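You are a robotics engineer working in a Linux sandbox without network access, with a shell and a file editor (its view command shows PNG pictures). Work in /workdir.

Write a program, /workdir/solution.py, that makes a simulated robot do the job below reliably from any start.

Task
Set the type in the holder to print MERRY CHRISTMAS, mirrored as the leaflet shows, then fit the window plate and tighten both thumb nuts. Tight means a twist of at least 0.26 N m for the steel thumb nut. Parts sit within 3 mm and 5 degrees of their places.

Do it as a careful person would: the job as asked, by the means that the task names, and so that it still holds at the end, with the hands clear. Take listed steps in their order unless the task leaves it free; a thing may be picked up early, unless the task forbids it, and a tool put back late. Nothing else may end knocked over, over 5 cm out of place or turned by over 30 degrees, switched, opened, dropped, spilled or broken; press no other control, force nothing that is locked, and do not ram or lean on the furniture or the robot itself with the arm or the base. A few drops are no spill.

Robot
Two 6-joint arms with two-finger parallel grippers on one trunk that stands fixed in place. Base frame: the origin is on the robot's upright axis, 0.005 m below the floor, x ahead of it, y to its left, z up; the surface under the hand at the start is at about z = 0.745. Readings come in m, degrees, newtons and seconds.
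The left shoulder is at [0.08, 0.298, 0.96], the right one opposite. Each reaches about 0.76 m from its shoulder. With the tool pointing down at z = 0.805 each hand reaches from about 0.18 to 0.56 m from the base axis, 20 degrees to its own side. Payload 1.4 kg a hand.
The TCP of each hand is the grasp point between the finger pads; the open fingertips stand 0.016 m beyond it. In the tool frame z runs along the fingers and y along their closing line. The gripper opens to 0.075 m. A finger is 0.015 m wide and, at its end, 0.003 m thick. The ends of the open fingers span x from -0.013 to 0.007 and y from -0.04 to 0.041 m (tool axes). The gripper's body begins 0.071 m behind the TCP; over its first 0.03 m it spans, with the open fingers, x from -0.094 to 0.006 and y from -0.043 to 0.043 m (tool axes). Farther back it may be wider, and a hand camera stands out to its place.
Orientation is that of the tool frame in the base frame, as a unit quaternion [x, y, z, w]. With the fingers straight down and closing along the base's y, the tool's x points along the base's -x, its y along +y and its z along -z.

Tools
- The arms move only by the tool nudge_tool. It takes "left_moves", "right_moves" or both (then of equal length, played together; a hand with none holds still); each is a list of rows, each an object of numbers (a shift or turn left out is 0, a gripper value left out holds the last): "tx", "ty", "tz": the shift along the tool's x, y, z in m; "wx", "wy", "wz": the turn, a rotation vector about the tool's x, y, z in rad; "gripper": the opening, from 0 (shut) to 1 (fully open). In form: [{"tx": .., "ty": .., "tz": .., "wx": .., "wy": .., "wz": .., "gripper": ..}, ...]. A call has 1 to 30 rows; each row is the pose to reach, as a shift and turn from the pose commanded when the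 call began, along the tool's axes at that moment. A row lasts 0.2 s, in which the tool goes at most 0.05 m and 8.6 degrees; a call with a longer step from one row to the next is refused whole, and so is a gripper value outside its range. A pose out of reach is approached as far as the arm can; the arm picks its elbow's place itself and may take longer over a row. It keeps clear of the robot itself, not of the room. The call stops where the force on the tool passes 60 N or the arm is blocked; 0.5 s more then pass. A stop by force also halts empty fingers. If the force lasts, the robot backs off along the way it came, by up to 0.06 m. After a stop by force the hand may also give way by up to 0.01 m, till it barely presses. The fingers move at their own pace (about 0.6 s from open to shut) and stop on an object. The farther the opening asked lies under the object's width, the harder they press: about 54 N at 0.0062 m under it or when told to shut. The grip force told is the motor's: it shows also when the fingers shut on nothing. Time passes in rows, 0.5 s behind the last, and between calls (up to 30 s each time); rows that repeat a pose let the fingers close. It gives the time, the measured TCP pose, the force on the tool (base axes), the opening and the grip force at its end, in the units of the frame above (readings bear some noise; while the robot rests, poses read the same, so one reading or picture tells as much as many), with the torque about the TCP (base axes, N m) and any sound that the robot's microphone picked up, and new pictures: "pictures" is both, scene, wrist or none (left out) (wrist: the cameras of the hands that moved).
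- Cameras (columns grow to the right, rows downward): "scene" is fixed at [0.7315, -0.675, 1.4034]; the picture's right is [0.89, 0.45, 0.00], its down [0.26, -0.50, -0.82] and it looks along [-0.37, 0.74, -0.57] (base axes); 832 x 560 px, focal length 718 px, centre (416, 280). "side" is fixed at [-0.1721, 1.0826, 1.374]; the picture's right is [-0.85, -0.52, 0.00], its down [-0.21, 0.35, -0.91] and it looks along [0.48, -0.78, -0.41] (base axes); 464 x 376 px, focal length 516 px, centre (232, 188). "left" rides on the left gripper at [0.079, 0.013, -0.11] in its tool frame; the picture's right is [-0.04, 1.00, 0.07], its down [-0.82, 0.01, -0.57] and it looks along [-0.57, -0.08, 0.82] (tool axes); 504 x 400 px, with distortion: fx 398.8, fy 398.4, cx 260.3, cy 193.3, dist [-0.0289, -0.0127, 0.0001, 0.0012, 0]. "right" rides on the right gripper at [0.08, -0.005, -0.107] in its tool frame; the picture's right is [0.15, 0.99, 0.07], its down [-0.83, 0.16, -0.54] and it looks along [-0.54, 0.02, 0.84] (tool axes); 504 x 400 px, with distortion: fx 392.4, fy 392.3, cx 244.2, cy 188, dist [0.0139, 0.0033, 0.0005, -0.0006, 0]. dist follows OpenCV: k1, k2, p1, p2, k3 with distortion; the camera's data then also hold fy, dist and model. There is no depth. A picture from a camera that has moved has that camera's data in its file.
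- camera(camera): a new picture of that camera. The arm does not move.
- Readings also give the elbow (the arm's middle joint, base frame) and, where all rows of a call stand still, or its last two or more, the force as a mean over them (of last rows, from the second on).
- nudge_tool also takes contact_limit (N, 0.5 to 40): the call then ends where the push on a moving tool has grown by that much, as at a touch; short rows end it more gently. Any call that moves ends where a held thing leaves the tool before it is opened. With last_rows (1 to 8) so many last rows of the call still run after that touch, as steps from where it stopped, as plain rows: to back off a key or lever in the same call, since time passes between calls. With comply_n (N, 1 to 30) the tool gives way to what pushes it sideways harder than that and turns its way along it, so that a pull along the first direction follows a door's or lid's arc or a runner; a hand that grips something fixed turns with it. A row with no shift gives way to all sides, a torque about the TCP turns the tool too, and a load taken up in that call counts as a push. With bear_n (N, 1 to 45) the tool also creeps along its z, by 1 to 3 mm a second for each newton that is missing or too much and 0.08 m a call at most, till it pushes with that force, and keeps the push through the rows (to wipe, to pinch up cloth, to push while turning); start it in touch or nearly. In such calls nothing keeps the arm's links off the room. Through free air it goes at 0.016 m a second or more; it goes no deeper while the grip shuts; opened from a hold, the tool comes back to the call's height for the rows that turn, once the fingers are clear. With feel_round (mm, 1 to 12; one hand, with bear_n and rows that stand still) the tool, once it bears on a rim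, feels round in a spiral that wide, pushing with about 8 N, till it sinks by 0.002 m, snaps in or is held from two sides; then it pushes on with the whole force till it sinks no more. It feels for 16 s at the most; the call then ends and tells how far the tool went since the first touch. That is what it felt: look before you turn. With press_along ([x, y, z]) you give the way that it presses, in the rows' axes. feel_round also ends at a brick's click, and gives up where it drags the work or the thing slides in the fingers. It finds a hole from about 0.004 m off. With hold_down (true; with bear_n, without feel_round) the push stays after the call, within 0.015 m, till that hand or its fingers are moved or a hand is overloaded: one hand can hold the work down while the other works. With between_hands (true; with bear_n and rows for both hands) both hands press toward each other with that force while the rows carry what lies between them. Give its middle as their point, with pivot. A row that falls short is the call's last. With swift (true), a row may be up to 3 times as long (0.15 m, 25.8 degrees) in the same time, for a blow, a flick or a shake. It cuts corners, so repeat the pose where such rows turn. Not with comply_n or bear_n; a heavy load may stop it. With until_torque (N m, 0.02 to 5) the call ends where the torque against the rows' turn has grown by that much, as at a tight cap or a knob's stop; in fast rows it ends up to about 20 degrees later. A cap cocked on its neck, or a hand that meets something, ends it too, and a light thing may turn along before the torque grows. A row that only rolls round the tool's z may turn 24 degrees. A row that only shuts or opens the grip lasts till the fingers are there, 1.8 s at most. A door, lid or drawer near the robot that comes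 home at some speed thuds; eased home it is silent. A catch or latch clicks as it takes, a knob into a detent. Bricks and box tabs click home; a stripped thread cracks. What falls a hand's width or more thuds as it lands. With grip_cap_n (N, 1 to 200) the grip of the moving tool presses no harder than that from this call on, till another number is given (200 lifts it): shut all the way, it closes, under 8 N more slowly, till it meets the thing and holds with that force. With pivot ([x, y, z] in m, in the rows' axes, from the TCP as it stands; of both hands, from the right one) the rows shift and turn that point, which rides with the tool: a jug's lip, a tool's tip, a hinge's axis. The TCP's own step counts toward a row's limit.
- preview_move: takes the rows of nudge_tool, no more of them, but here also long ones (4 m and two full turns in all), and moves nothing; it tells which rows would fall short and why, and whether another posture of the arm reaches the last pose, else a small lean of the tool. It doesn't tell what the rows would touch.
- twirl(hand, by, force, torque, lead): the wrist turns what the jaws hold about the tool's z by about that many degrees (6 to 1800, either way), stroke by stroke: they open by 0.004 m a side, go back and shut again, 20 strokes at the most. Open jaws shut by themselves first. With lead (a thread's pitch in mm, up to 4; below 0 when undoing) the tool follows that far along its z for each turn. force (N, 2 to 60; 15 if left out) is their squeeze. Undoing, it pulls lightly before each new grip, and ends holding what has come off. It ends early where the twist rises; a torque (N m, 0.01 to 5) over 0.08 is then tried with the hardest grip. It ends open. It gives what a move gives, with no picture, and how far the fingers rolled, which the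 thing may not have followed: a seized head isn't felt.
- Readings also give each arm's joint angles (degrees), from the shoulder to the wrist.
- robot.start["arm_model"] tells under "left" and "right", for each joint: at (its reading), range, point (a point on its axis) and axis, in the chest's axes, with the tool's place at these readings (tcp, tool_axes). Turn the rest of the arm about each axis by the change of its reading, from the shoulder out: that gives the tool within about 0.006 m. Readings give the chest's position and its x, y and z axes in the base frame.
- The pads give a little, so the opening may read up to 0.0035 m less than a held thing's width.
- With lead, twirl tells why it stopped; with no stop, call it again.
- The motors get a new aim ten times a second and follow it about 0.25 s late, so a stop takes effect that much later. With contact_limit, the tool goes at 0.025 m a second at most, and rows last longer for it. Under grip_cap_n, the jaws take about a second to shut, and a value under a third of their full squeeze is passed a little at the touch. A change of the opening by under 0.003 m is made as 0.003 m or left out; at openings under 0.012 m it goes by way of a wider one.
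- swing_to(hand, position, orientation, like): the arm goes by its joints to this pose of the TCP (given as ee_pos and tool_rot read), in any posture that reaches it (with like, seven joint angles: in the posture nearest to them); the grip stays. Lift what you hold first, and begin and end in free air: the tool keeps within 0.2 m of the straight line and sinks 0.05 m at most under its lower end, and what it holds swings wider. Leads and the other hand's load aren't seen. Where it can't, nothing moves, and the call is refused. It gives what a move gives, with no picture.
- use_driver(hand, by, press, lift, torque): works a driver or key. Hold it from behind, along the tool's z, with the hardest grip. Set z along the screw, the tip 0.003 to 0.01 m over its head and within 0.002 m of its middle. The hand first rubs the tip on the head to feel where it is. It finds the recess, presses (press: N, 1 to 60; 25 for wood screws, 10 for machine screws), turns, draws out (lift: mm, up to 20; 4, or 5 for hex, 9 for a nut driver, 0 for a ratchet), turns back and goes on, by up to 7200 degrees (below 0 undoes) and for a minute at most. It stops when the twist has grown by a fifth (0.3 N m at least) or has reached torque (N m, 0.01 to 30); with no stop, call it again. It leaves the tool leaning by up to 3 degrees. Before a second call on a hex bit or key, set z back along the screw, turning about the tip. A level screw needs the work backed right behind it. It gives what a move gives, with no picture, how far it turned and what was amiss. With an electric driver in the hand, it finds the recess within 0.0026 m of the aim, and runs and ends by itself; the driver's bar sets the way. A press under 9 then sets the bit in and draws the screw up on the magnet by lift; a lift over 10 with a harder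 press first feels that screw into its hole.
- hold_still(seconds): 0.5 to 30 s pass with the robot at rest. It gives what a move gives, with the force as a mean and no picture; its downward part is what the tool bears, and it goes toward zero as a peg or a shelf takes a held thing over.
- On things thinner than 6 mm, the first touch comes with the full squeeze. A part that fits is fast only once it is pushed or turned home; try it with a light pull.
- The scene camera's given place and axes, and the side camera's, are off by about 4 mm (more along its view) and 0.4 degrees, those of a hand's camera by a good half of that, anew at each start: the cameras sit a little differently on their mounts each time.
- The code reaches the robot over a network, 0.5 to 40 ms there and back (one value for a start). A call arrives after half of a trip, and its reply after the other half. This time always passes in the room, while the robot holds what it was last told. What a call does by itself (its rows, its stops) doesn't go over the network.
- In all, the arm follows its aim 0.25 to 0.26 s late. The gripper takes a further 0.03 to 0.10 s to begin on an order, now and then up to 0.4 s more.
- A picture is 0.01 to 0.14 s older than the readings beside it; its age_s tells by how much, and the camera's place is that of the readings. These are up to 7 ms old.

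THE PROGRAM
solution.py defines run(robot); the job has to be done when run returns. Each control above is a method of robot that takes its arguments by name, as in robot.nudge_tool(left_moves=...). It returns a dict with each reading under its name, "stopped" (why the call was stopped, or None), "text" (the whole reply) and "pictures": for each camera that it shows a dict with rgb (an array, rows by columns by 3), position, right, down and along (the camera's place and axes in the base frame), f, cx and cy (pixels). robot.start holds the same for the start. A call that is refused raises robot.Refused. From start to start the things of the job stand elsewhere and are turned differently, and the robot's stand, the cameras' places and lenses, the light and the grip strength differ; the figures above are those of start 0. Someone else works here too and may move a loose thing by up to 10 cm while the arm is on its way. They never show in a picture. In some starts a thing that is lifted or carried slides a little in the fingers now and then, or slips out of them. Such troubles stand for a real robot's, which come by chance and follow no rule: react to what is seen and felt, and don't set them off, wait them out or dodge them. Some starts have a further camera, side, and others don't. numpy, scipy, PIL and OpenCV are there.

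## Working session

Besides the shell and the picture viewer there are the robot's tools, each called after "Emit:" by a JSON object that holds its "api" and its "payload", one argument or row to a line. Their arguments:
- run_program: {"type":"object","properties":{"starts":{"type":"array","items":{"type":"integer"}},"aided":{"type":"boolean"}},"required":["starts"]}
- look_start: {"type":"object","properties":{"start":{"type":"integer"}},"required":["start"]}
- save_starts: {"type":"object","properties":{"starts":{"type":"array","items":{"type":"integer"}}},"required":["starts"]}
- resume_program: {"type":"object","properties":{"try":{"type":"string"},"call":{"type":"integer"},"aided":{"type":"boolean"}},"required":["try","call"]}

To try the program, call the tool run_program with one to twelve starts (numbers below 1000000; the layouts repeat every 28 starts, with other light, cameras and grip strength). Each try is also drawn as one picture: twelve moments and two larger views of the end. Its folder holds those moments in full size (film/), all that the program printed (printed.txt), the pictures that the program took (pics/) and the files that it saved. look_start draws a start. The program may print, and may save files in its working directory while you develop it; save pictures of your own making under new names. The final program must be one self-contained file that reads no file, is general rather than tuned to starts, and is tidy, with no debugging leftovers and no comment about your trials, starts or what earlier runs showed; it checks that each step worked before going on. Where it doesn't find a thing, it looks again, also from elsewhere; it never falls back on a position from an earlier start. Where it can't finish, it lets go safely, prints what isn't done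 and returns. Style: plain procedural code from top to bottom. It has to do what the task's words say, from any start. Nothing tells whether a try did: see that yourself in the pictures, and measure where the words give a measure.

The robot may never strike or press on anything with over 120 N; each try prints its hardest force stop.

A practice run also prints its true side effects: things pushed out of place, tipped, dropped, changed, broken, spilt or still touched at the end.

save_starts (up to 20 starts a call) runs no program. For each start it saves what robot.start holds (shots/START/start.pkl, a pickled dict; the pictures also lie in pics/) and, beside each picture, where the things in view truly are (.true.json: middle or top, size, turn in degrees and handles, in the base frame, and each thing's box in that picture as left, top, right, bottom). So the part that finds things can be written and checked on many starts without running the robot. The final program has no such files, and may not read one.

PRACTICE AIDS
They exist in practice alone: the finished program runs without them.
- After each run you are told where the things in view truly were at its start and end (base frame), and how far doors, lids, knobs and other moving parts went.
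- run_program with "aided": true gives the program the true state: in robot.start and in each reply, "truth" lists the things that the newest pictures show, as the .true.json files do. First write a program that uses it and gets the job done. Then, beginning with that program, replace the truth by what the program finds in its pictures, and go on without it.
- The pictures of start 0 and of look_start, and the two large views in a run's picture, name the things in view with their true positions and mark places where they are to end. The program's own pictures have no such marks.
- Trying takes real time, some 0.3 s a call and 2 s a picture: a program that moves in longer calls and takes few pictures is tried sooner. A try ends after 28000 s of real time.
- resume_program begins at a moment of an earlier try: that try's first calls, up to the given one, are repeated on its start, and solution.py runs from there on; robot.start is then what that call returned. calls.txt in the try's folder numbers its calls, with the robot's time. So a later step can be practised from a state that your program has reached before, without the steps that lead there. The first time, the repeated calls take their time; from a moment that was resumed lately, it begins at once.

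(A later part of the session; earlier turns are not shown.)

```bash
cd /workdir && cat src/f_calibrate.py src/g_recognise.py
```

```text
# ---------------------------------------------------------------- calibrating the arms on the holder

def viewpoints(hand, point, distances, leans, yaws):
    """Tool poses within reach that show the point in the free upper part of the picture, with their joint angles."""
    arm = arms[hand]
    line = sight_lines(dict(arm["optics"], pose=arm["camera"]), (252, 90))[0]
    azimuth = np.arctan2(*(point - SHOULDER[hand])[1::-1])
    distance, lean, yaw = np.array(list(itertools.product(distances, leans, yaws))).T
    seen = arm["camera"][:3, 3] + distance[:, None] * line / norm(line)
    poses = shift(*point) @ spin(2, azimuth) @ spin(1, -lean) @ spin(2, yaw - azimuth) @ spin(1, np.pi) @ shift(*-seen.T)
    q, room = readings_for(hand, poses)
    good = (room > 4 * DEG) & (q[:, 2] > -58 * DEG) & (lowest(hand, poses) > MAT_TOP + 0.055) & (poses[:, 0, 3] > 0.17)
    return poses[good], q[good]


def holder_by_colour(view):
    """Roughly where a wooden oblong lies on the green mat, and how well (0 to 1) it stands out."""
    grid = level_grid((0.22, -0.42), (0.8, 0.42), MAT_TOP + 0.015, 0.004)
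    pixels = project(view, grid)
    free, tint = sample(view["free"], pixels), redness(sample(view["rgb"], pixels))
    greenest = np.percentile(tint, 5)
    wood, mat = free * (tint > greenest + 0.22), free * (tint < greenest + 0.12)
    patch, best = level_grid((-0.18, -0.18), (0.181, 0.181), 0, 0.004), (0, None)
    for yaw, unit in itertools.product(np.arange(-135, -44, 3) * DEG, np.array([0.92, 1, 1.08, 1.16]) * MM):
        beyond = (np.abs(apply(spin(2, -yaw), patch))[..., :2] / unit - [131, 46]).max(2)
        inside, ring = np.float32(beyond < 0), np.float32((beyond > 0) & (beyond < 16))
        score = cv2.filter2D(wood, -1, inside / inside.sum()) * cv2.filter2D(mat, -1, ring / ring.sum())
        if score.max() >= best[0]:
            x, y, _ = grid.reshape(-1, 3)[score.argmax()]
            best = (score.max(), shift(x, y, MAT_TOP + HOLDER_HEIGHT * world["unit"]) @ spin(2, yaw))
    return best


def fit_holder(view, shape, guess, covers=()):
    """Fit the holder in one view near a guess. Gives the merit, the pose and its information matrix."""
    shifts, trials = square_shifts(0.014, 0.002), []
    sparse, spread = dict(shape, edges=shape["edges"][::3]), np.repeat((0.02, 0.08), 3)
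    for yaw in (0, -3 * DEG, 3 * DEG):
        start = guess @ spin(2, yaw)
        for pose in (start, shift(*shifts[merits([view], sparse, start, shifts, covers).argmax()]) @ start):
            pose = fit([view], sparse, pose, spread, (14, 9, 6, 4), covers)[0]
            slides = np.arange(-0.07, 0.07, 0.001)[:, None] * pose[:3, 0]
            pose = shift(*slides[merits([view], shape, pose, slides, covers).argmax()]) @ pose
            pose, information = fit([view], shape, pose, spread, (4, 2.5, 1.5), covers)
            trials.append((merit([view], shape, pose, covers), pose, information + np.diag(spread ** -2)))
        score, pose, information = max(trials, key=lambda trial: trial[0])
        if score > 0.6:
            break
    dbg("sight", score, offset(pose, guess) / np.repeat((MM, DEG), 3))
    return score, pose, information


def sight_holder(view, guess):
    """The holder's pose as seen from a camera, for the calibration, or None."""
    score, pose, information = fit_holder(view, holder_shape(world["unit"]), guess)
    if score < 0.53:
        return None
    scatter = 3 * inv(information) + np.diag(np.repeat((0.5 * MM, 0.08 * DEG), 3) ** 2)
    seen = inv(view["pose"]) @ pose
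    seen[:3, 3] /= world["unit"]
    return {"hand": view["hand"], "links": view["links"], "seen": seen, "weight": inv(np.linalg.cholesky(scatter))}


def adjust_arms():
    """Find the arms' and cameras' errors and the holder's place and size that explain all sightings of it."""
    hands = [hand for hand in HANDS if any(sighting["hand"] == hand for sighting in world["sightings"])]
    data = {hand: [np.array([sighting[key] for sighting in world["sightings"] if sighting["hand"] == hand])
                   for key in ("links", "seen", "weight")] for hand in hands}
    start = world["holder"]["pose"]

    def misfit(x):
        world["unit"] = unit = (1.03 + 0.05 * x[3]) * MM
        holder = shift(*start[:2, 3] + 0.1 * x[:2], MAT_TOP + HOLDER_HEIGHT * unit) @ spin(2, heading(start) + x[2])
        world["holder"]["pose"], misses = holder, [x]
        for hand, own in zip(hands, x[4:].reshape(-1, 24)):
            arm, (links, seen, weight) = arms[hand], data[hand]
            arm["errors"] = own[:18] * ERROR_SPREAD
            arm["camera"] = displaced(arm["mount"], own[18:] * MOUNT_SPREAD)
            camera = true_pose(hand, links, arm["errors"]) @ arm["camera"]
            places = (camera @ (seen[:, :, 3:] * [[unit], [unit], [unit], [1]]))[:, :3, 0] - holder[:3, 3]
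            turns = turn_vector((camera @ seen)[:, :3, :3] @ holder[:3, :3].T)
            miss = (weight @ np.c_[places, turns][..., None])[..., 0]
            misses.append((miss / (1 + (miss ** 2).sum(1, keepdims=True) / 25) ** 0.25).ravel())
        return np.concatenate(misses)

    misses = misfit(least_squares(misfit, np.zeros(4 + 24 * len(hands)), method="lm", ftol=1e-3).x)
    return norm(misses[4 + 24 * len(hands):].reshape(-1, 6), axis=1)


def find_holder(hand):
    """Look about for the holder with an arm that is not calibrated yet."""
    known = [world["holder"]["pose"][:2, 3]] if "holder" in world else []
    for x, y in known + [(0.53, 0), (0.53, -0.15), (0.53, 0.15), (0.43, 0), (0.63, 0)]:
        aim = np.array([x, y, MAT_TOP])
        for distance in (0.4, 0.34):
            poses, _ = viewpoints(hand, aim, [distance], np.arange(10, 51, 10) * DEG, [0])
            if not len(poses):
                break
            travel(hand, poses[0], FULL_OPENING)
            view = look(hand)
            score, guess = holder_by_colour(view)
            dbg("colour", score, guess[:2, 3], heading(guess) / DEG)
            sighting = score > 0.5 and sight_holder(view, guess)
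            if sighting:
                world.setdefault("holder", {"kind": "holder", "pose": guess})
                return sighting
            if score < 0.1:
                break
            aim = guess[:3, 3]
    raise Unfinished("the type holder was not found")


def calibrate(hand):
    """Look at the holder from postures that differ as much as possible."""
    work_with(hand)
    world["sightings"].append(find_holder(hand))
    adjust_arms()
    holder = world["holder"]
    poses, joints = viewpoints(hand, holder["pose"][:3, 3], (0.23, 0.3, 0.38), np.arange(-10, 41, 10) * DEG,
                               heading(holder["pose"]) + np.arange(-10, 191, 20) * DEG)
    safe = (lowest(hand, poses) > TRAVEL_HEIGHT) & (poses[:, 0, 3] < holder["pose"][0, 3] + 0.03)
    poses, joints = poses[safe], joints[safe] * [3, 1, 1, 1.5, 2, 1]
    chosen = [joints[:, 5].argmin()]
    for _ in range(8):
        chosen.append(norm(joints[:, None] - joints[chosen], axis=2).min(1).argmax())
    for view in tour(hand, poses[chosen]):
        sighting = sight_holder(view, holder["pose"])
        if sighting:
            world["sightings"].append(sighting)
            misses = adjust_arms()
    dbg("calibrated", hand, misses, world["unit"] / MM, "\n", arms[hand]["errors"][:3] / MM, arms[hand]["errors"][3:12] / DEG, offset(arms[hand]["camera"], arms[hand]["mount"]) / np.repeat((MM, DEG), 3))


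# ---------------------------------------------------------------- recognising things

def shows(view, place, size=0.014):
    return sample(view["free"], project(view, place + CORNERS * size)).min() > 0.99


def best_views(views, place, count):
    def quality(view):
        line = view["pose"][:3, 3] - place
        return line[2] / norm(line) ** 2.5 * (1 if shows(view, place) else 0.3)
    return sorted((view for view in views if shows(view, place, 0.004)), key=quality)[::-1][:count]


def evened(rows):
    rows = rows - rows.mean(-1, keepdims=True)
    return rows / (norm(rows, axis=-1, keepdims=True) + 1e-6)


DISC = np.hypot(*np.mgrid[-8:9, -8:9]) < 8.6


@functools.cache
def face_patterns():
    """Every type face at every turn of 6 degrees, one pixel to the unit, rows along x."""
    names, patterns = list(itertools.product(FACES, np.arange(0, 360, 6) * DEG)), []
    soft = {sign: cv2.GaussianBlur(np.float32(ink(sign)), (0, 0), 8) for sign in FACES}
    for sign, yaw in names:
        patterns.append(-sample(soft[sign], apply(spin(2, -yaw), level_grid((-8, -8), (9, 9), 0, 1.0)[DISC])[:, :2] * 10 + 100))
    return names, evened(np.array(patterns))


def read_face(view, frame, reach):
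    """The type face that fits best near the origin of a frame, in its xy plane: likeness, sign and block pose."""
    unit, (names, patterns) = world["unit"], face_patterns()
    size = round(reach / unit) + 8
    grid = level_grid((-size, -size), (size + 1, size + 1), 0, 1.0) * unit
    windows = sliding_window_view(sample(view["rgb"], project(view, apply(frame, grid)))[..., 0], DISC.shape)[..., DISC]
    contrast = np.minimum(windows.std(-1) / (0.13 * windows.mean(-1) + 1), 1)
    likeness = (evened(windows) * contrast[..., None]).reshape(-1, DISC.sum()) @ patterns.T
    where, which = np.unravel_index(likeness.argmax(), likeness.shape)
    (x, y, _), (sign, yaw) = grid[8:-8, 8:-8].reshape(-1, 3)[where], names[which]
    return likeness.max(), sign, frame @ shift(x, y, -FACE_HEIGHT * unit) @ spin(2, yaw)


def search_outline(views, shape, poses, reach, step=MM):
    """Try each pose at all level shifts within reach. Gives (merit, best shifted pose) for each, the best first."""
    centre, reach, rim = apply(poses[0], shape["middle"]), round(reach / step), round((shape["radius"] + 0.024) / step)
    grid = centre + level_grid([-reach - rim] * 2, [reach + rim + 1] * 2, 0, 1.0) * step
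    angles = np.arange(12) * 15 * DEG
    totals, counts = np.zeros((len(poses), 2 * reach + 1, 2 * reach + 1)), np.full(len(poses), 15)
    for view in views:
        eye, pixels = view["pose"][:3, 3], project(view, grid)
        maps = edge_merit(view, pixels, np.c_[np.cos(angles), np.sin(angles)][:, None, None], False)
        windows = sliding_window_view(maps, totals.shape[1:], axis=(1, 2))
        for k, pose in enumerate(poses):
            points, _, normals = edge_pixels(view, in_sight(view, shape, pose), pose)
            level = eye + (points - eye) * ((centre[2] - eye[2]) / (points[:, 2:] - eye[2]))
            row, column = np.clip(np.round((level - centre)[:, :2] / step).astype(int) + rim, 0, 2 * rim).T
            direction = np.round(np.arctan2(normals[:, 1], normals[:, 0]) / angles[1]).astype(int) % 12
            totals[k] += cv2.dilate(windows[direction, row, column].sum(0), np.ones((3, 3)))
            counts[k] += len(points)
    shifts = square_shifts(reach * step, step)
    found = [(total.max() / count, shift(*shifts[cv2.blur(total, (3, 3)).argmax()]) @ pose)
             for total, count, pose in zip(totals, counts, poses)]
    return sorted(found, key=lambda one: -one[0])


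def refine(views, thing, tilt=0.003, covers=()):
    """Fit a thing that rests on the table in several views, which may disagree by a few millimetres."""
    shape, pose, shifts = thing["shape"], thing["pose"], square_shifts(0.003, 0.00075)
    for reaches in ((3, 2), (2, 1.5)):
        own = np.array([shifts[merits([view], shape, pose, shifts, covers).argmax()] for view in views])
        pose, shifts = shift(*own.mean(0)) @ pose, square_shifts(0.0006, 0.0003)
        views = [dict(view, pose=shift(*own.mean(0) - move) @ view["pose"]) for view, move in zip(views, own)]
        pose = fit(views, shape, pose, (0.005, 0.005, 0.0002 + tilt / 100, tilt, tilt, 0.1), reaches, covers)[0]
    return dict(thing, pose=pose, merit=merit(views, shape, pose, covers))


def slopes_at(place, angles):
    """The ways a thing may rest at a place, as turn and floor height: level or, at the mat's edge, leaning."""
    if abs(off_mat(place)) > 0.028:
        return [(np.eye(4), floor_at(place))]
    outward = (off_mat(place + MM * np.eye(3)) - off_mat(place)) / MM
    return [(np.eye(4), MAT_TOP), (np.eye(4), TABLE_TOP)] + \
        [(pose_of(np.zeros(3), turn(np.cross(UP, outward) * angle * DEG)), TABLE_TOP) for angle in angles]


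def standing_block(views, place, reach):
    """The standing or leaning block that is best borne out near a place (or None), and whether it is beyond doubt."""
    guesses = []
    for slope, floor in slopes_at(place, (24,)):
        top = floor + world["unit"] * (FACE_HEIGHT if slope[2, 2] == 1 else 31)
        readings = [read_face(view, shift(place[0], place[1], top) @ slope, reach) for view in views]
        for sign in {sign for likeness, sign, _ in readings if likeness > 0.74}:
            likeness, _, pose = max((reading for reading in readings if reading[1] == sign), key=lambda one: one[0])
            for yaw in np.arange(3 if sign == "*" else 1) * 60 * DEG:
                block = refine(views, thing_of("block", pose @ spin(2, yaw), sign), 0.003 if slope[2, 2] == 1 else 0.1)
                guesses.append((block["merit"] + likeness + 0.1 * (sign == "*"), block))
    score, block = max((guess for guess in guesses if not overlaps(guess[1])), key=lambda one: one[0], default=(0, None))
    dbg("   standing", score, block and (block["sign"], round(block["merit"], 2)))
    return block if score > 1.2 else None, score > 1.44


def best_resting(views, kind, lies, place, reach):
    """The thing of a kind that is best borne out near a place, lying in one of the given ways."""
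    shape, tilt = thing_of(kind, None)["shape"], 0.1 if abs(off_mat(place)) < 0.028 else 0.003
    poses = [resting(shape, slope @ lie, place, floor) for slope, floor in slopes_at(place, (20,)) for lie in lies]
    guesses = [refine(views, thing_of(kind, pose), tilt)
               for _, pose in search_outline(views, shape, poses, reach)[:3]]
    return max(guesses, key=lambda thing: thing["merit"])


def identify(views, place, reach):
    """The block or nut that close views show near a place, or None."""
    block, sure = standing_block(views, place, reach)
    if sure:
        return block
    nut = best_resting(views, "nut", [np.eye(4)], place, reach)
    dbg("   nut", nut["merit"])
    if nut["merit"] > 0.65 and not overlaps(nut):
        return nut
    yaws = spin(2, np.arange(0, 360, 12) * DEG)
    guesses = [best_resting(views, "block", lies, place, reach)
               for lies in (yaws[:15], yaws @ spin(1, 90 * DEG), yaws @ spin(0, 98 * DEG))]
    dbg("   lying", np.array([guess["merit"] for guess in guesses]))
    guesses.append(dict(nut, merit=nut["merit"] - 0.1))
    if block:
        guesses[0] = dict(block, merit=max(block["merit"], guesses[0]["merit"]) + 0.03)
    return max((one for one in guesses if one["merit"] > 0.4 and not overlaps(one)), key=lambda one: one["merit"], default=None)


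def overhead(views, grid, picture_of, share):
    """For each grid point, the value that this share of the views that show it stay under."""
    layers = []
    for view in views:
        lines, pixels = view["pose"][:3, 3] - grid, project(view, grid)
        good = (sample(view["free"], pixels) > 0.99) & (norm(lines, axis=-1) < 1.9 * lines[..., 2])
        layers.append(np.where(good, sample(picture_of(view), pixels), np.inf))
    layers = np.sort(layers, axis=0)
    rank = (share * (np.isfinite(layers).sum(0) - 1)).astype(int)
    return np.nan_to_num(np.take_along_axis(layers, rank[None], 0)[0], posinf=np.nan)


def largest_oblong(mask, grid):
    """Pose (x along the long side, toward the robot's right) and half size of the largest patch of a mask."""
    outlines = cv2.findContours(cv2.morphologyEx(np.uint8(mask), cv2.MORPH_OPEN, np.ones((3, 3))),
                                cv2.RETR_EXTERNAL, cv2.CHAIN_APPROX_NONE)[0]
    if not outlines:
        raise Unfinished("the mat was not found")
    column, row = max(outlines, key=cv2.contourArea)[:, 0].T
    (x, y), size, angle = cv2.minAreaRect(np.float32(grid[row, column, :2] / MM))
    yaw = wrap((angle + 90 * (size[0] > size[1])) * DEG, np.pi) - np.pi / 2
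    return shift(x * MM, y * MM, grid[0, 0, 2]) @ spin(2, yaw), np.sort(size)[::-1] * MM / 2


def mat_coloured(views, grid):
    tint = overhead(views, grid, lambda view: redness(view["rgb"]), 0.5)
    green, other = np.nanpercentile(tint, (10, 70))
    return tint < 0.6 * green + 0.4 * other


def find_mat(views):
    """The mat, and the stretch of its far edge behind which the leaflet stands."""
    grid = level_grid((0.2, -0.65), (0.9, 0.65), MAT_TOP, 0.003)
    world["mat"], world["mat size"] = largest_oblong(mat_coloured(views, grid), grid)
    along = np.arange(-0.4, 0.4, 0.005)
    strip = apply(world["mat"], level_grid((-0.4, 0.025), (0.4, 0.06), 0, 0.005) + [0, world["mat size"][1], 0])
    blue = np.nan_to_num(overhead(views, strip, lambda view: view["rgb"][..., 2] / (view["rgb"][..., 1] + 10), 0.5)).max(1)
    white = along[cv2.medianBlur(np.float32(blue), 5)[:, 0] > 0.87 * np.percentile(blue, 90)]
    world["leaflet"] = (white.min() - 0.01, white.max() + 0.01) if len(white) else (-0.4, 0.4)


def find_plate(views):
    """The dark plate, lying on its battens or anywhere else."""
    unit, grid = world["unit"], level_grid((0.15, -0.55), (0.85, 0.55), MAT_TOP + 0.01, 0.004)
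    light = overhead(views, grid, lambda view: view["rgb"].max(2) / np.median(view["rgb"][:150].max(2)), 0.5)
    dark = np.float32((light < 0.6) & ~mat_coloured(views, grid) & in_work_area(grid))
    patch, shape, spots = level_grid((-0.16, -0.16), (0.161, 0.161), 0, 0.004), plate_shape(unit), []
    for yaw in np.arange(0, 180, 4) * DEG:
        x, y, _ = np.abs(apply(spin(2, -yaw), patch)).transpose(2, 0, 1) / unit
        inside, ring = (x < 98) & (y < 40) | (x < 134) & (y < 17), (x < 160) & (y < 65)
        score = cv2.filter2D(dark, -1, inside / inside.sum() - ring / ring.sum()) * (grid[..., 0] > 0.25)
        spots.append((score.max(), shift(*grid.reshape(-1, 3)[score.argmax()]) @ spin(2, yaw)))
    guess = max(spots, key=lambda spot: spot[0])[1]
    views = sorted(views, key=lambda view: -len(in_sight(view, shape, guess)) / norm((view["pose"] - guess)[:3, 3]) ** 2)[:6]
    spread = (0.01, 0.01, 0.005, 0.03, 0.03, 0.1)
    poses = [fit(views, shape, guess @ spin(2, yaw), spread, (10, 6, 4, 3, 2))[0] for yaw in (0, np.pi)]
    plates = [dict(thing_of("plate", pose), merit=merit(views, shape, pose)) for pose in poses]
    return max(plates, key=lambda plate: plate["merit"])


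def in_work_area(points):
    along, across, _ = np.moveaxis(apply(inv(world["mat"]), points), -1, 0)
    half_length, half_depth = world["mat size"]
    at_leaflet = (along > world["leaflet"][0]) & (along < world["leaflet"][1])
    return (np.abs(along) < half_length + 0.17) & (across > -half_depth - 0.22) & (points[..., 0] > 0.16) \
        & (across < half_depth + np.where(at_leaflet, 0.008, 0.1))


def clutter(view):
    """Where a picture has edges of several directions close together; the mat's fine lines do not count."""
    red = np.log(cv2.GaussianBlur(cv2.morphologyEx(view["rgb"][..., 0], cv2.MORPH_OPEN, np.ones((4, 4))), (0, 0), 1) + 40)
    du, dv = cv2.Sobel(red, -1, 1, 0) / 8, cv2.Sobel(red, -1, 0, 1) / 8
    size = np.hypot(du, dv) + 1e-6
    weight = np.clip(size / 0.01 - 0.7, 0, 2) * view["free"] / size ** 2
    uu, uv, vv = (cv2.GaussianBlur(a * b * weight, (0, 0), 7) for a, b in ((du, du), (du, dv), (dv, dv)))
    return (uu + vv) / 2 - np.hypot((uu - vv) / 2, uv)


def box_distances(points, thing):
    """How far points are from a thing (below 0: inside it)."""
    local, nearest = apply(inv(thing["pose"]), points), np.inf
    for low, high in thing["shape"]["boxes"]:
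        beyond = np.maximum(low - local, local - high)
        nearest = np.minimum(nearest, norm(np.maximum(beyond, 0), axis=-1) + np.minimum(beyond.max(-1), 0))
    return nearest


def overlaps(thing):
    return any(box_distances(middle_of(thing), other) < 0.006 for other in world["things"])


def past_things(view):
    """The view without the parts in which known things are."""
    free = view["free"].copy()
    for thing in world["things"]:
        if apply(inv(view["pose"]), middle_of(thing))[2] > 0.05:
            blot(free, project(view, apply(thing["pose"], thing["shape"]["corners"])))
    return dict(view, free=free)


def unexplained_places(views, low, high):
    """Places between two corners where something small lies that is not among the known things, the likeliest first."""
    grid = level_grid(low, high, MAT_TOP + 0.012, 0.004)
    busy = np.nan_to_num(overhead([past_things(view) for view in views], grid, clutter, 0.3)) * in_work_area(grid)
    busy = cv2.GaussianBlur(busy, (0, 0), 1.5)
    peaks = (busy > 0.07) & (busy == cv2.dilate(busy, np.ones((9, 9))))
    dbg("  busy", np.sort(busy[peaks])[::-1])
    return grid[peaks][np.argsort(-busy[peaks])]
```

```bash
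cd /workdir && cat src/h_survey.py src/i_plan.py
```

```text
# ---------------------------------------------------------------- surveying the table

def covering_poses(targets, distance, times):
    """Tool poses of each hand from which every target point is seen so many times."""
    options = []
    for hand in HANDS:
        arm = arms[hand]
        free = cv2.erode(past_fingers(hand, FULL_OPENING), np.ones((33, 33)))
        own = targets[targets[:, 1] * SIDE[hand] > -0.05]
        for aim in own[::1 + len(own) // 60]:
            for pose in viewpoints(hand, aim, [distance], np.arange(0, 31, 10) * DEG, np.arange(-90, 91, 45) * DEG)[0]:
                camera = pose @ arm["camera"]
                lines = camera[:3, 3] - targets
                shown = (sample(free, project(dict(arm["optics"], pose=camera), targets)) > 0.99) \
                    & (norm(lines, axis=1) < np.minimum(1.3 * distance, 1.6 * lines[:, 2]))
                if pose[0, 3] < world["back"] - 0.13:
                    options.append((hand, pose, camera[:3, 3], shown))
    chosen, need = {hand: [] for hand in HANDS}, np.full(len(targets), times)
    while options:
        hand, pose, eye, shown = max(options, key=lambda option: (need[option[3]] ** 2).sum())
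        if (need[shown] ** 2).sum() < 1 + len(targets) / 100:
            break
        chosen[hand].append(pose)
        need = np.maximum(need - shown, 0)
        options = [option for option in options if norm(option[2] - eye) > 0.05]
    return chosen


def tour(hand, poses):
    """Take a picture from each of the poses, the nearest first."""
    poses = list(poses)
    while poses:
        work_with(hand)
        poses.sort(key=lambda pose: -norm(offset(pose, tool(hand)) * np.repeat((3, 1), 3)))
        travel(hand, poses.pop(), FULL_OPENING)
        yield look(hand)


def close_views(points, count, hand=None):
    """Pictures of a place, or of several points, from near by: the first from above, the others from other sides."""
    points = np.atleast_2d(points)
    place = points.mean(0)
    hand = hand or ("left" if place[1] > 0 else "right")
    poses, _ = viewpoints(hand, place, (0.2, 0.24, 0.28), np.arange(-10, 41, 10) * DEG, np.arange(-150, 151, 15) * DEG)
    poses = poses[leaflet_room(hand_places(hand, poses, FULL_OPENING)).min(1) > 0.02]
    if not len(poses):
        return []
    cameras, free = poses @ arms[hand]["camera"], cv2.erode(past_fingers(hand, FULL_OPENING), np.ones((21, 21)))
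    shown = np.array([sample(free, project(dict(arms[hand]["optics"], pose=camera), points)).mean() for camera in cameras])
    lines = cameras[:, :3, 3] - place
    distance = norm(lines, axis=1)
    lines /= distance[:, None]
    quality = lines[:, 2] - 2 * distance + 2 * shown
    chosen = [quality.argmax()]
    while len(chosen) < count:
        chosen.append((quality + norm(lines[:, None] - lines[chosen], axis=2).min(1).clip(0, 0.6)).argmax())
    return list(tour(hand, poses[chosen]))


def things_of(kind):
    return [thing for thing in world["things"] if thing["kind"] == kind]


def seated_things():
    return [thing for thing in world["things"] if "seat" in thing]


def loose_things(kinds=("block", "nut")):
    return [thing for thing in world["things"] if thing["kind"] in kinds and "seat" not in thing]


def forget(thing):
    world["things"] = [other for other in world["things"] if other is not thing]


def all_found():
    return len(things_of("block")) >= len("".join(ROWS)) and len(things_of("nut")) >= 2


def search(views, low, high):
    """Add the things between two corners to the known ones, looking closer where the views leave doubt."""
    for _ in range(2):
        for place in unexplained_places(views, low, high):
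            block, sure = standing_block(best_views(views, place, 3), place, 0.016)
            world["things"] += [block] if sure else []
    for place in unexplained_places(views, low, high)[:14]:
        if not all_found() and all(box_distances(place, thing) > 0.008 for thing in world["things"]):
            near = close_views(place, 3)
            thing = near and identify(near, place, 0.028)
            dbg("  inspected", place / MM, thing and (thing["kind"], thing["sign"], thing["merit"]))
            world["things"] += [thing] if thing else []


def views_of_area(low, high):
    targets = level_grid(low, high, MAT_TOP + 0.01, 0.04).reshape(-1, 3)
    poses = covering_poses(targets, 0.31, 2)
    return [view for hand in HANDS[::-1] for view in tour(hand, poses[hand])]


def find_again(thing):
    """Look for a block, a nut or the plate that is not as expected: first where it should be, then round about."""
    place = middle_of(thing) * [1, 1, 0] + [0, 0, MAT_TOP + 0.012]
    reach = 0.12 + thing["shape"]["radius"]
    low, high = np.maximum(place[:2] - reach, (0.18, -0.6)), np.minimum(place[:2] + reach, (0.85, 0.6))
    if thing["kind"] == "plate":
        thing.update(find_plate(views_of_area(low, high)))
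        return
    forget(thing)
    views = close_views(place, 3)
    found = views and identify(views, place, 0.028)
    dbg("  again", place / MM, found and (found["kind"], found["sign"], found["merit"], middle_of(found)))
    if found:
        world["things"].append(found)
    else:
        search(views + views_of_area(low, high), low, high)


def find_all_again():
    """Forget where the loose blocks and nuts are, and look over the whole table for them."""
    dbg("FIND ALL AGAIN")
    for thing in loose_things():
        forget(thing)
    search(views_of_area((0.18, -0.56), (world["back"] + 0.03, 0.561)), (0.16, -0.6), (0.85, 0.6))


def survey():
    """Look over the whole table and note where everything lies."""
    world["back"] = world["holder"]["pose"][0, 3] + 0.19
    world["holder"] = thing_of("holder", world["holder"]["pose"])
    views = views_of_area((0.18, -0.52), (world["back"] + 0.03, 0.521))
    find_mat(views)
    world["plate"] = find_plate(views)
    world["things"] = [world["holder"], world["plate"], thing_of("battens", world["plate"]["pose"])]
    search(views, (0.16, -0.56), (0.85, 0.56))


# ---------------------------------------------------------------- choosing grips and places

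def leaflet_room(points):
    """How far points are from the leaflet, which leans away behind the mat."""
    along, across, up = np.moveaxis(apply(inv(world["mat"]), points), -1, 0)
    before = (world["mat size"][1] + 0.008 - across) * np.sin(60 * DEG) + (up + 0.008) * np.cos(60 * DEG)
    return np.max([before, world["leaflet"][0] + 0.01 - along, along - world["leaflet"][1] + 0.01], axis=0)


def clearance(points, ignored=()):
    """How near (up to 0.02 m) the points come to the leaflet or to a thing that is not ignored."""
    room, points = min(leaflet_room(points).min(), 0.02), points[points[:, 2] < MAT_TOP + 0.07]
    for thing in world["things"]:
        near = points[norm(points - middle_of(thing), axis=1) < thing["shape"]["radius"] + 0.02]
        if len(near) and not any(thing is other for other in ignored):
            room = min(room, box_distances(near, thing).min())
    return room


def hand_room(hand, pose, width, ignored=()):
    """The hand's clearance at a pose. The fingers' ends may come down to the floor, the rest of it nearly."""
    points = hand_places(hand, pose, width)
    upper = points[norm(points - apply(pose, TIP), axis=1) > 0.06]
    height = (upper[:, 2] - floor_at(upper)).min()
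    return min(clearance(points, ignored), height + 0.006) if height > -0.002 else -1


def strain(hand, poses):
    """How awkward tool poses are for the arm: 0 when easy, infinite when out of reach or too near the robot."""
    q, room = readings_for(hand, poses, 1)
    cost = np.maximum(1 - room / (15 * DEG), 0) + np.maximum(-q[..., 2] - 40 * DEG, 0) + (q[..., 5] / (150 * DEG)) ** 2
    ahead = poses[..., 0, :] @ np.c_[[-0.044, 0, -0.24, 1], [-0.044, 0, -0.1, 1], arms[hand]["camera"][:, 3]]
    free = (ahead > [0.21, 0.2, 0.2]).all(-1) & (poses[..., 1, 3] * SIDE[hand] > -0.2)
    return np.where(free & (room > 1.5 * DEG), cost, np.inf)


def grip_pose(point, closing, pitch, twist=0.0):
    """The tool pose that closes along a direction with the fingers' ends 4 mm beyond a point."""
    ahead = np.cross(closing, UP)
    ahead = ahead / norm(ahead)
    return pose_of(point, np.c_[ahead, closing, np.cross(ahead, closing)]) @ tool_pose((0, 0, 0), twist, pitch) \
        @ shift(0, 0, 0.004 - TIP[2])


def is_lying(block):
    return block["pose"][2, 2] < 0.7


def carrying_grips(thing):
    """Ways to take a block or nut: tool pose, the thing's width between the pads, and a cost.

    The last few lean as far as the camera lets them and stop short, for things at the very end of the reach."""
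    pose, unit, grips = thing["pose"], world["unit"], []
    leans = [(pitch * DEG, 0) for pitch in (*range(-30, 51, 5), 53, 56)] + [(56 * DEG, 0.003), (56 * DEG, 0.006)]
    if thing["kind"] == "nut":
        ways = [(spin(2, yaw * DEG)[:3, 1], 0, 2 * NUT_RADIUS) for yaw in range(0, 360, 6)]
    else:
        ways = [(side * pose[:3, axis], twist * DEG, width + 13 * abs(np.sin(twist * DEG)))
                for axis, width in ((0, 17), (1, 18.8)) if abs(pose[2, axis]) < 0.6
                for side in (1, -1) for twist in range(-48, 49, 12)]
        ways += [(side * pose[:3, 2], twist * DEG, 33) for side in (1, -1) for twist in range(-42, 43, 12) if is_lying(thing)]
    for pitch, short in leans:
        if thing["kind"] == "nut":
            point = pose[:3, 3] + [0, 0, 0.0055 + 0.004 * abs(np.sin(pitch))]
        else:
            point = apply(pose, (0, 0, 16 * unit)) + [0, 0, 0.002 + short * (not is_lying(thing))]
        for closing, twist, width in ways:
            grips.append((shift(*short * np.cross(UP, closing)) @ grip_pose(point, closing, pitch, twist), width * unit,
                          0.7 * abs(pitch) + 6 * abs(twist) + 3 * abs(closing[2]) + 500 * short))
    return grips


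def setting_grips(block):
    """Grips on the upper part of a block's front and back; the fingers lean so that they flare alike to both sides."""
    pose, unit = block["pose"], world["unit"]
    return [(pose @ grip_pose((-side * 0.0013, 0, 24.5 * unit), (0, side, 0), pitch * DEG), 18.8 * unit, abs(pitch - 20) / 8)
            for side in (1, -1) for pitch in (20, 15, 25)]


def squared(hold):
    """How a block sits in the hand once the pads have centred it and turned it parallel to themselves."""
    axis = np.abs(hold[1, :3]).argmax()
    normal = hold[:3, axis] * np.sign(hold[1, axis])
    hinge = np.cross(normal, (0, 1, 0))
    axes = turn(hinge * np.arccos(min(normal[1], 1)) / (norm(hinge) + 1e-9)) @ hold[:3, :3]
    middle = np.array([0, 0, 14 * world["unit"]])
    return pose_of(apply(hold, middle) * [1, 0, 1] - axes @ middle, axes)


def reachable_grips(grips, hands):
    """Those of the grips that a hand can get to, the best first: cost, hand, tool pose and width."""
    options = []
    for hand in hands if grips else ():
        for (pose, width, cost), awkward in zip(grips, strain(hand, np.array([one[0] for one in grips]))):
            if np.isfinite(awkward):
                options.append((cost + awkward, hand, pose, width))
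    return sorted(options, key=lambda option: option[0])


def plan_move(thing, grips, goals, costs=0.0, hands=HANDS, ignored=()):
    """The best of the grips with which a hand can bring the thing to one of the goal poses, or None."""
    best, ignored, effort = {"cost": np.inf}, [thing, *ignored], 0
    for cost, hand, pose, width in reachable_grips(grips, hands) if len(goals) else ():
        if cost >= best["cost"] or effort > 40:
            break
        room = hand_room(hand, pose, width + GAPE, ignored)
        cost += max(0.008 - room, 0) * 500
        if room < -0.002 or cost >= best["cost"]:
            continue
        hold = inv(pose) @ thing["pose"]
        tools = goals @ inv(squared(hold) if thing["kind"] == "block" else hold)
        total, effort = cost + costs + strain(hand, tools), effort + 1
        total[lowest(hand, tools, width + GAPE) < floor_at(goals[:, :3, 3]) - 0.003] = np.inf
        for k in np.argsort(total)[:60]:
            if total[k] < best["cost"] and hand_room(hand, tools[k], width + GAPE, ignored + seated_things()) > 0.004:
                best = {"hand": hand, "grip": inv(hold), "width": width, "cost": total[k], "goal": goals[k]}
    return best if "goal" in best else None


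def free_spots(thing, count=10):
    """Level places with room around them, in easy reach of a hand, and a cost for each."""
    grid = level_grid((0.26, -0.5), (0.52, 0.501), 0, 0.02).reshape(-1, 3)
    grid[:, 2] = floor_at(grid)
    across = apply(inv(world["mat"]), grid)[:, 1]
    grid = grid[(np.abs(off_mat(grid)) > 0.026) & (across > -world["mat size"][1] - 0.17) & in_work_area(grid)]
    others = [other for other in world["things"] + world["reserved"] if other is not thing]
    room = np.min([box_distances(grid + [0, 0, 0.008], other) for other in others], axis=0)
    spots, costs = [], []
    for hand in HANDS:
        radius = norm((grid - SHOULDER[hand])[:, :2], axis=1)
        cost = np.maximum(0.07 - room, 0) * 60 + np.maximum(np.abs(radius - 0.33) - 0.07, 0) * 8 + 100 * (room < 0.035)
        for _ in range(count):
            spots.append(grid[cost.argmin()])
            costs.append(cost.min())
            cost[norm(grid - spots[-1], axis=1) < 0.05] = np.inf
    return np.array(spots), np.array(costs)


def spot_poses(thing, attitude):
    """Poses of a thing on the free spots, in an attitude that is turned any way about the upright; and their costs."""
    spots, costs = free_spots(thing)
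    turned = [resting(thing["shape"], spin(2, yaw * DEG) @ attitude, np.zeros(3), 0) for yaw in range(0, 360, 20)]
    return (shift(*spots.T)[:, None] @ np.array(turned)).reshape(-1, 4, 4), np.repeat(costs, len(turned))


def handy_poses(thing, attitude, grips):
    """Those poses on free spots at which a hand can use its one of the grips; and their costs."""
    poses, costs = spot_poses(thing, attitude)
    ease = np.full(len(poses), np.inf)
    for hand, (pose, width, _) in grips:
        tools = poses @ inv(thing["pose"]) @ pose
        for k, cost in enumerate(strain(hand, tools)):
            if cost < ease[k] and hand_room(hand, tools[k], width + GAPE, [thing]) > 0.006:
                ease[k] = cost
    costs = costs + 2 * ease
    return poses[costs < 50], costs[costs < 50]
```

```bash
cd /workdir && cat src/j_handle.py src/k_arrange.py
```

```text
# ---------------------------------------------------------------- taking and putting down

def refit(view, thing, spread, reach, axes=np.eye(3), turns=(np.eye(4),)):
    """Find a thing in one view near where it should be. Gives its merit and pose."""
    shape, pose, covers = whole_shape(thing), thing["pose"], covers_for(thing)
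    sparse = dict(shape, edges=shape["edges"][::1 + len(shape["edges"]) // 400])
    line = middle_of(thing) - view["pose"][:3, 3]
    across = np.cross(line, view["pose"][:3, 1])
    plane = np.array([across, np.cross(line, across), line])
    shifts, trials = square_shifts(reach, 0.001) @ (plane / norm(plane, axis=1)[:, None]), []
    if thing["kind"] == "nut":
        spread = (*spread[:2], 0.0002, 0.01, 0.01, 0.01)
    for start in shift(*middle_of(thing)) @ turns @ shift(*-middle_of(thing)) @ pose:
        start = shift(*shifts[merits([view], sparse, start, shifts, covers).argmax()]) @ start
        found = fit([view], shape, start, spread, (4, 2.5, 1.5), covers, axes, pose)[0]
        trials.append((merit([view], shape, found, covers), found))
    return max(trials, key=lambda trial: trial[0])


def glide(hand, goal, pace=0.008, width=None):
    """Move in a straight line, by so much in a row."""
    start = tool(hand)
    step = offset(goal, start)
    rows = 2 + int(norm(step * np.repeat((1, 0.12), 3)) / pace)
    shares = np.sin(np.linspace(0, np.pi / 2, rows + 1)[1:]) ** 1.5
    path = readings_for(hand, np.array([displaced(start, step * share) for share in shares]))[0]
    return follow(hand, np.clip(path, *JOINT_RANGE), width)


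def above(pose, height):
    return shift(0, 0, height) @ pose


def held_pose(hand):
    return tool(hand) @ arms[hand]["hold"]


def see_held(hand):
    """Measure how the held thing sits in the hand. Gives the view, or None if the thing is not made out."""
    arm, thing, pose = arms[hand], arms[hand]["held"], tool(hand)
    if not thing:
        return None
    view, thing["pose"] = look(hand), held_pose(hand)
    scale = {"block": 8, "nut": 0, "plate": 2}[thing["kind"]] * DEG
    for angles in ((0, -1, 1), (0, -2, 2, -3.5, 3.5)):
        turns = [pose_of(np.zeros(3), turn(pose[:3, 1] * angle * scale)) for angle in angles]
        score, found = refit(view, thing, (0.003, 0.002, 0.003, 0.02, 0.1 * angles[-1], 0.02), 0.01, pose[:3, :3], turns)
        if score > 0.42:
            break
    dbg("  held", score, offset(inv(pose) @ found, arm["hold"]) / np.repeat((MM, DEG), 3))
    if score < 0.33:
        return None
    thing["pose"], arm["hold"] = found, inv(pose) @ found
    return view


def relocate(thing, pose):
    """Note a thing's new pose; what sits in the holder goes with it."""
    thing["pose"] = pose
    for other in seated_things() if thing is world["holder"] else ():
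        other["pose"] = pose @ other["seat"]


def confirm(view, thing, reach=0.01):
    """Tell whether the view shows a resting thing about where it should be, and note where exactly."""
    small = thing["kind"] in ("block", "nut")
    spread = (0.003, 0.003, 0.002, 0.02, 0.02, 0.1) if small else (0.005, 0.005, 0.001, 0.005, 0.005, 0.05)
    score, pose = refit(view, thing, spread, reach, turns=spin(2, np.array([0, -1, 1]) * (8 if small else 2) * DEG))
    dbg("  confirm", thing["kind"], score, offset(pose, thing["pose"]) / np.repeat((MM, DEG), 3))
    if score > 0.38:
        relocate(thing, pose)
    return score > 0.38


def close_on(thing, plan, force=25):
    """Grip a thing as planned, after a last look at it. Tells whether that worked; if not, the hand is clear again."""
    hand, arm = plan["hand"], arms[plan["hand"]]
    travel(hand, above(thing["pose"] @ plan["grip"], 0.04), FULL_OPENING)
    if not confirm(look(hand), thing):
        return False
    pose = thing["pose"] @ plan["grip"]
    glide(hand, above(pose, 0.024), width=plan["width"] + GAPE)
    glide(hand, pose)
    steer(hand, pose, (0.001, 0.0014, 2 * DEG, 1.5 * DEG), tries=2, touching=thing["kind"] == "plate")
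    hold = inv(tool(hand)) @ thing["pose"]
    arm["hold"] = squared(hold) if thing["kind"] == "block" else hold
    width = grip(hand, 0, force)
    dbg("  gripped", width / MM, plan["width"] / MM)
    if 0.3 * plan["width"] < width < plan["width"] + 0.002:
        return True
    let_go(hand, max(GAPE, plan["width"] + GAPE - width))
    return False


def let_go(hand, gape=GAPE):
    pose, arms[hand]["held"] = tool(hand), None
    grip(hand, arms[hand]["width"] + gape)
    glide(hand, above(pose, 0.045), 0.012)


def take(thing, plan):
    """Pick a thing up as planned. Tells whether the hand then holds it."""
    hand = plan["hand"]
    dbg("TAKE", thing["kind"], thing["sign"], middle_of(thing) / MM, hand, plan["cost"], "to", plan["goal"][:3, 3] / MM, "lean", np.arccos(-(thing["pose"] @ plan["grip"])[2, 2].clip(-1, 1)) / DEG)
    work_with(hand)
    if not close_on(thing, plan, 200 if thing["kind"] == "plate" else 25):
        return False
    arms[hand]["held"] = thing
    glide(hand, above(tool(hand), 0.045), 0.012)
    return bool(arms[hand]["held"])


def carry(hand, goal):
    """Carry the held thing to a pose in the air. Tells whether it is still in the hand."""
    thing = arms[hand]["held"]
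    if thing:
        travel(hand, goal @ inv(arms[hand]["hold"]))
        thing["pose"] = held_pose(hand)
    return bool(arms[hand]["held"])


def put_down(hand, goal):
    """Set the held thing down. Tells whether it is then seen there."""
    thing = arms[hand]["held"]
    if not carry(hand, above(goal, 0.03)):
        return False
    see_held(hand)
    glide(hand, above(goal, -0.001) @ inv(arms[hand]["hold"]), 0.006)
    let_go(hand)
    if goal[2, 2] > 0.9:
        foot = apply(goal, thing["shape"]["corners"])[:, 2].min()
        goal = shift(*goal[:2, 3], foot) @ spin(2, heading(goal))
    thing["pose"] = goal
    return confirm(look(hand), thing)


def over_holder(hand):
    """The held thing's pose in the holder's frame."""
    return inv(world["holder"]["pose"]) @ held_pose(hand)


def tool_for(hand, seat):
    """The tool pose that gives the held thing this pose in the holder's frame."""
    return world["holder"]["pose"] @ seat @ inv(arms[hand]["hold"])


def line_up(hand, seat, slack, point=(0, 0, 0), **options):
    """Steer the held thing to a pose in the holder's frame; the slack holds for a point of the thing."""
    return steer(hand, tool_for(hand, seat), slack, apply(arms[hand]["hold"], point), **options)


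def sinks(hand, seat, point=(0, 0, 0)):
    """Lower the held thing gently to a pose in the holder's frame. Tells whether its point gets that low."""
    glide(hand, tool_for(hand, seat), 0.003)
    miss = apply(over_holder(hand), point) - apply(seat, point)
    dbg("  sinks", miss / MM)
    return miss[2] < 0.0023 and bool(arms[hand]["held"])


def rise_to(hand, height, point=(0, 0, 0)):
    """Lift the held thing straight up till its point is so high above the holder."""
    glide(hand, above(tool(hand), height - apply(over_holder(hand), point)[2]), 0.006)


# ---------------------------------------------------------------- bringing things within easy reach

def ready_poses(thing):
    """Poses on free spots from which a thing can go straight to its place in the holder, and their costs."""
    if thing["kind"] == "plate":
        return plate_stages(thing)
    if thing["kind"] == "nut":
        return handy_poses(thing, np.eye(4), [(hand, upright_grips(thing)[0]) for hand in HANDS if not nut_of(hand)])
    return handy_poses(thing, np.eye(4), zip(HANDS, setting_grips(thing)[::3]))


def plan_ready(thing, ignored=()):
    """A move that makes a thing ready. A lying block is stood up by the wrist, or first laid where that can be done."""
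    if thing["kind"] == "plate":
        return plan_move(thing, window_grips(thing), *ready_poses(thing), ignored=[*ignored, *things_of("battens")])
    grips, (goals, costs) = carrying_grips(thing), ready_poses(thing)
    if thing["kind"] == "nut" or not is_lying(thing):
        return plan_move(thing, grips, goals, costs, ignored=ignored)
    alignment = np.array([-pose[:3, 2] @ thing["pose"][:3, 2] for pose, _, _ in grips])
    axis, corners = np.abs(thing["pose"][2, :2]).argmin(), thing["shape"]["corners"]
    angles = np.array([0, 1, -1, 2, -2]) * (11, 8)[axis] * DEG
    tilts = [above(tilt, -apply(tilt, corners)[:, 2].min()) for tilt in spin(axis, angles)]
    plan = plan_move(thing, [one for one, along in zip(grips, alignment) if along > 0.4 and one[2] < 2.5],
                     np.vstack([goals @ tilt for tilt in tilts]), (costs + 3 * np.abs(angles)[:, None]).ravel(), ignored=ignored)
    steep = min((one for one, along in zip(grips, alignment) if along > 0.62), key=lambda one: one[2], default=grips[0])
    flat = pose_of(np.zeros(3), np.round(spin(2, -heading(thing["pose"][:, 2:]))[:3, :3] @ thing["pose"][:3, :3]))
    flat = spin(1, 8 * DEG * (axis == 0)) @ flat
    return plan or plan_move(thing, grips, *handy_poses(thing, flat, [(hand, steep) for hand in HANDS]), ignored=ignored)


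def shunt(thing, plan):
    """Move a thing to a free spot and make sure how it lies afterwards."""
    there = take(thing, plan) and put_down(plan["hand"], plan["goal"])
    if not there or thing["kind"] == "block" and not thing["sign"] and not is_lying(thing):
        find_again(thing)
    mark("shunted")


def make_ready(things):
    """Do one move toward making one of the things ready, if need be by taking away what hems it in."""
    for thing in things:
        plan = plan_ready(thing)
        if plan:
            shunt(thing, plan)
            return True
    for thing in things:
        others = [other for other in loose_things(("block", "nut", "plate")) if other is not thing]
        plan = plan_ready(thing, others)
        if plan:
            points = hand_places(plan["hand"], thing["pose"] @ plan["grip"], plan["width"] + GAPE)
            for other in others:
                plan = box_distances(points, other).min() < 0.006 and plan_ready(other)
                if plan:
                    shunt(other, plan)
                    return True
    return False


def stud_place(side, height):
    return np.array([side * STUD_X, 0, height]) * world["unit"]


def holder_goal():
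    """A pose of the holder, wholly on the mat or wholly before it, at which upright hands reach all of it."""
    mat, edge = world["mat"], -world["mat size"][1]
    poses = []
    for across, floor in ((edge + 0.04, MAT_TOP), (edge - 0.066, TABLE_TOP)):
        pose = mat @ shift(0, across, floor - MAT_TOP + HOLDER_HEIGHT * world["unit"])
        poses.append(pose @ shift(-pose[1, 3] / pose[1, 0]))
    on_mat, before = poses
    return shift(max(0.4 - on_mat[0, 3], 0)) @ on_mat if on_mat[0, 3] < 0.43 else shift(min(0.39 - before[0, 3], 0)) @ before


def holder_way(goal):
    """Poses of the holder, two centimetres apart, from where it is to the goal."""
    start = world["holder"]["pose"]
    step = offset(goal, start)
    return [displaced(start, step * share) for share in np.linspace(0, 1, 3 + int(norm(step[:3]) / 0.02))]


def slide_holder(goal):
    """Take the holder by its studs, one in each hand, and walk it to the goal just above the mat."""
    holder, plans = world["holder"], []
    for hand in HANDS:
        stud = apply(holder["pose"], stud_place(-SIDE[hand], 11))
        grips = [(grip_pose(stud, spin(2, yaw * DEG)[:3, 1], pitch * DEG), 0.012, pitch * DEG)
                 for yaw in range(-60, 61, 15) for pitch in range(0, 56, 5)]
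        plans.append(plan_move(holder, grips, goal[None], hands=[hand]))
    if not all(plans):
        raise Unfinished("the holder is out of reach")
    work_with(HANDS[0])
    holding = [plan["hand"] for plan in plans if close_on(holder, plan, 20)]
    if len(holding) == 2:
        carrying = {hand: inv(holder["pose"]) @ tool(hand) for hand in HANDS}
        height = max(holder["pose"][2, 3], goal[2, 3]) + 0.012
        for pose in [above(pose, height - pose[2, 3]) for pose in holder_way(goal)] + [goal]:
            if all(arms[hand]["width"] > 0.002 for hand in HANDS):
                for hand in HANDS:
                    glide(hand, pose @ carrying[hand], 0.015)
                relocate(holder, pose)
    for hand in holding:
        let_go(hand)


def see_holder():
    """Look at the whole holder from above and note where it is. Gives the view."""
    holder = world["holder"]
    hand = max(HANDS, key=lambda hand: norm(offset(rest_pose(hand), tool(hand))[:3]))
    for reach in (0.12, 0.2, 0):
        for view in close_views(apply(holder["pose"], holder["shape"]["corners"]), 1, hand):
            score, pose, _ = fit_holder(view, whole_shape(holder), holder["pose"], covers_for(holder))
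            if score > 0.45:
                covers = [(thing["shape"]["boxes"], pose @ thing["seat"]) for thing in seated_things()] + covers_for(holder)
                relocate(holder, fit([view], holder["shape"], pose, np.repeat((0.001, 0.002), 3), (2.5, 1.5), covers)[0])
                return view
        if reach:
            place = holder["pose"][:2, 3]
            views = views_of_area(np.maximum(place - reach, (0.2, -0.5)), place + reach)[:5]
            poses = holder["pose"] @ spin(2, np.arange(-45, 46, 1.5) * DEG)
            shape = whole_shape(holder)
            relocate(holder, search_outline(views, dict(shape, edges=shape["edges"][::4]), poses, reach, 0.002)[0][1])
    raise Unfinished("the holder was lost from sight")


def bring_holder_near():
    """Clear a way for the holder and move it to where the hands can work on it."""
    holder, goal = world["holder"], holder_goal()
    for _ in range(30):
        if np.all(np.abs(offset(goal, holder["pose"])) < (0.025, 0.035, 0.005, 2.5 * DEG, 2.5 * DEG, 10 * DEG)):
            world["reserved"] = []
            return
        world["reserved"] = [dict(holder, pose=pose) for pose in holder_way(goal)[1:]]
        in_way = [thing for thing in loose_things() if min(
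            box_distances(apply(thing["pose"], thing["shape"]["corners"]), one).min() for one in world["reserved"]) < 0.014]
        dbg("IN WAY", [thing["sign"] for thing in in_way], goal[:3, 3])
        if not in_way:
            slide_holder(goal)
            see_holder()
            mark("slid")
        elif not make_ready(in_way):
            break
    raise Unfinished("the holder could not be brought within reach")
```

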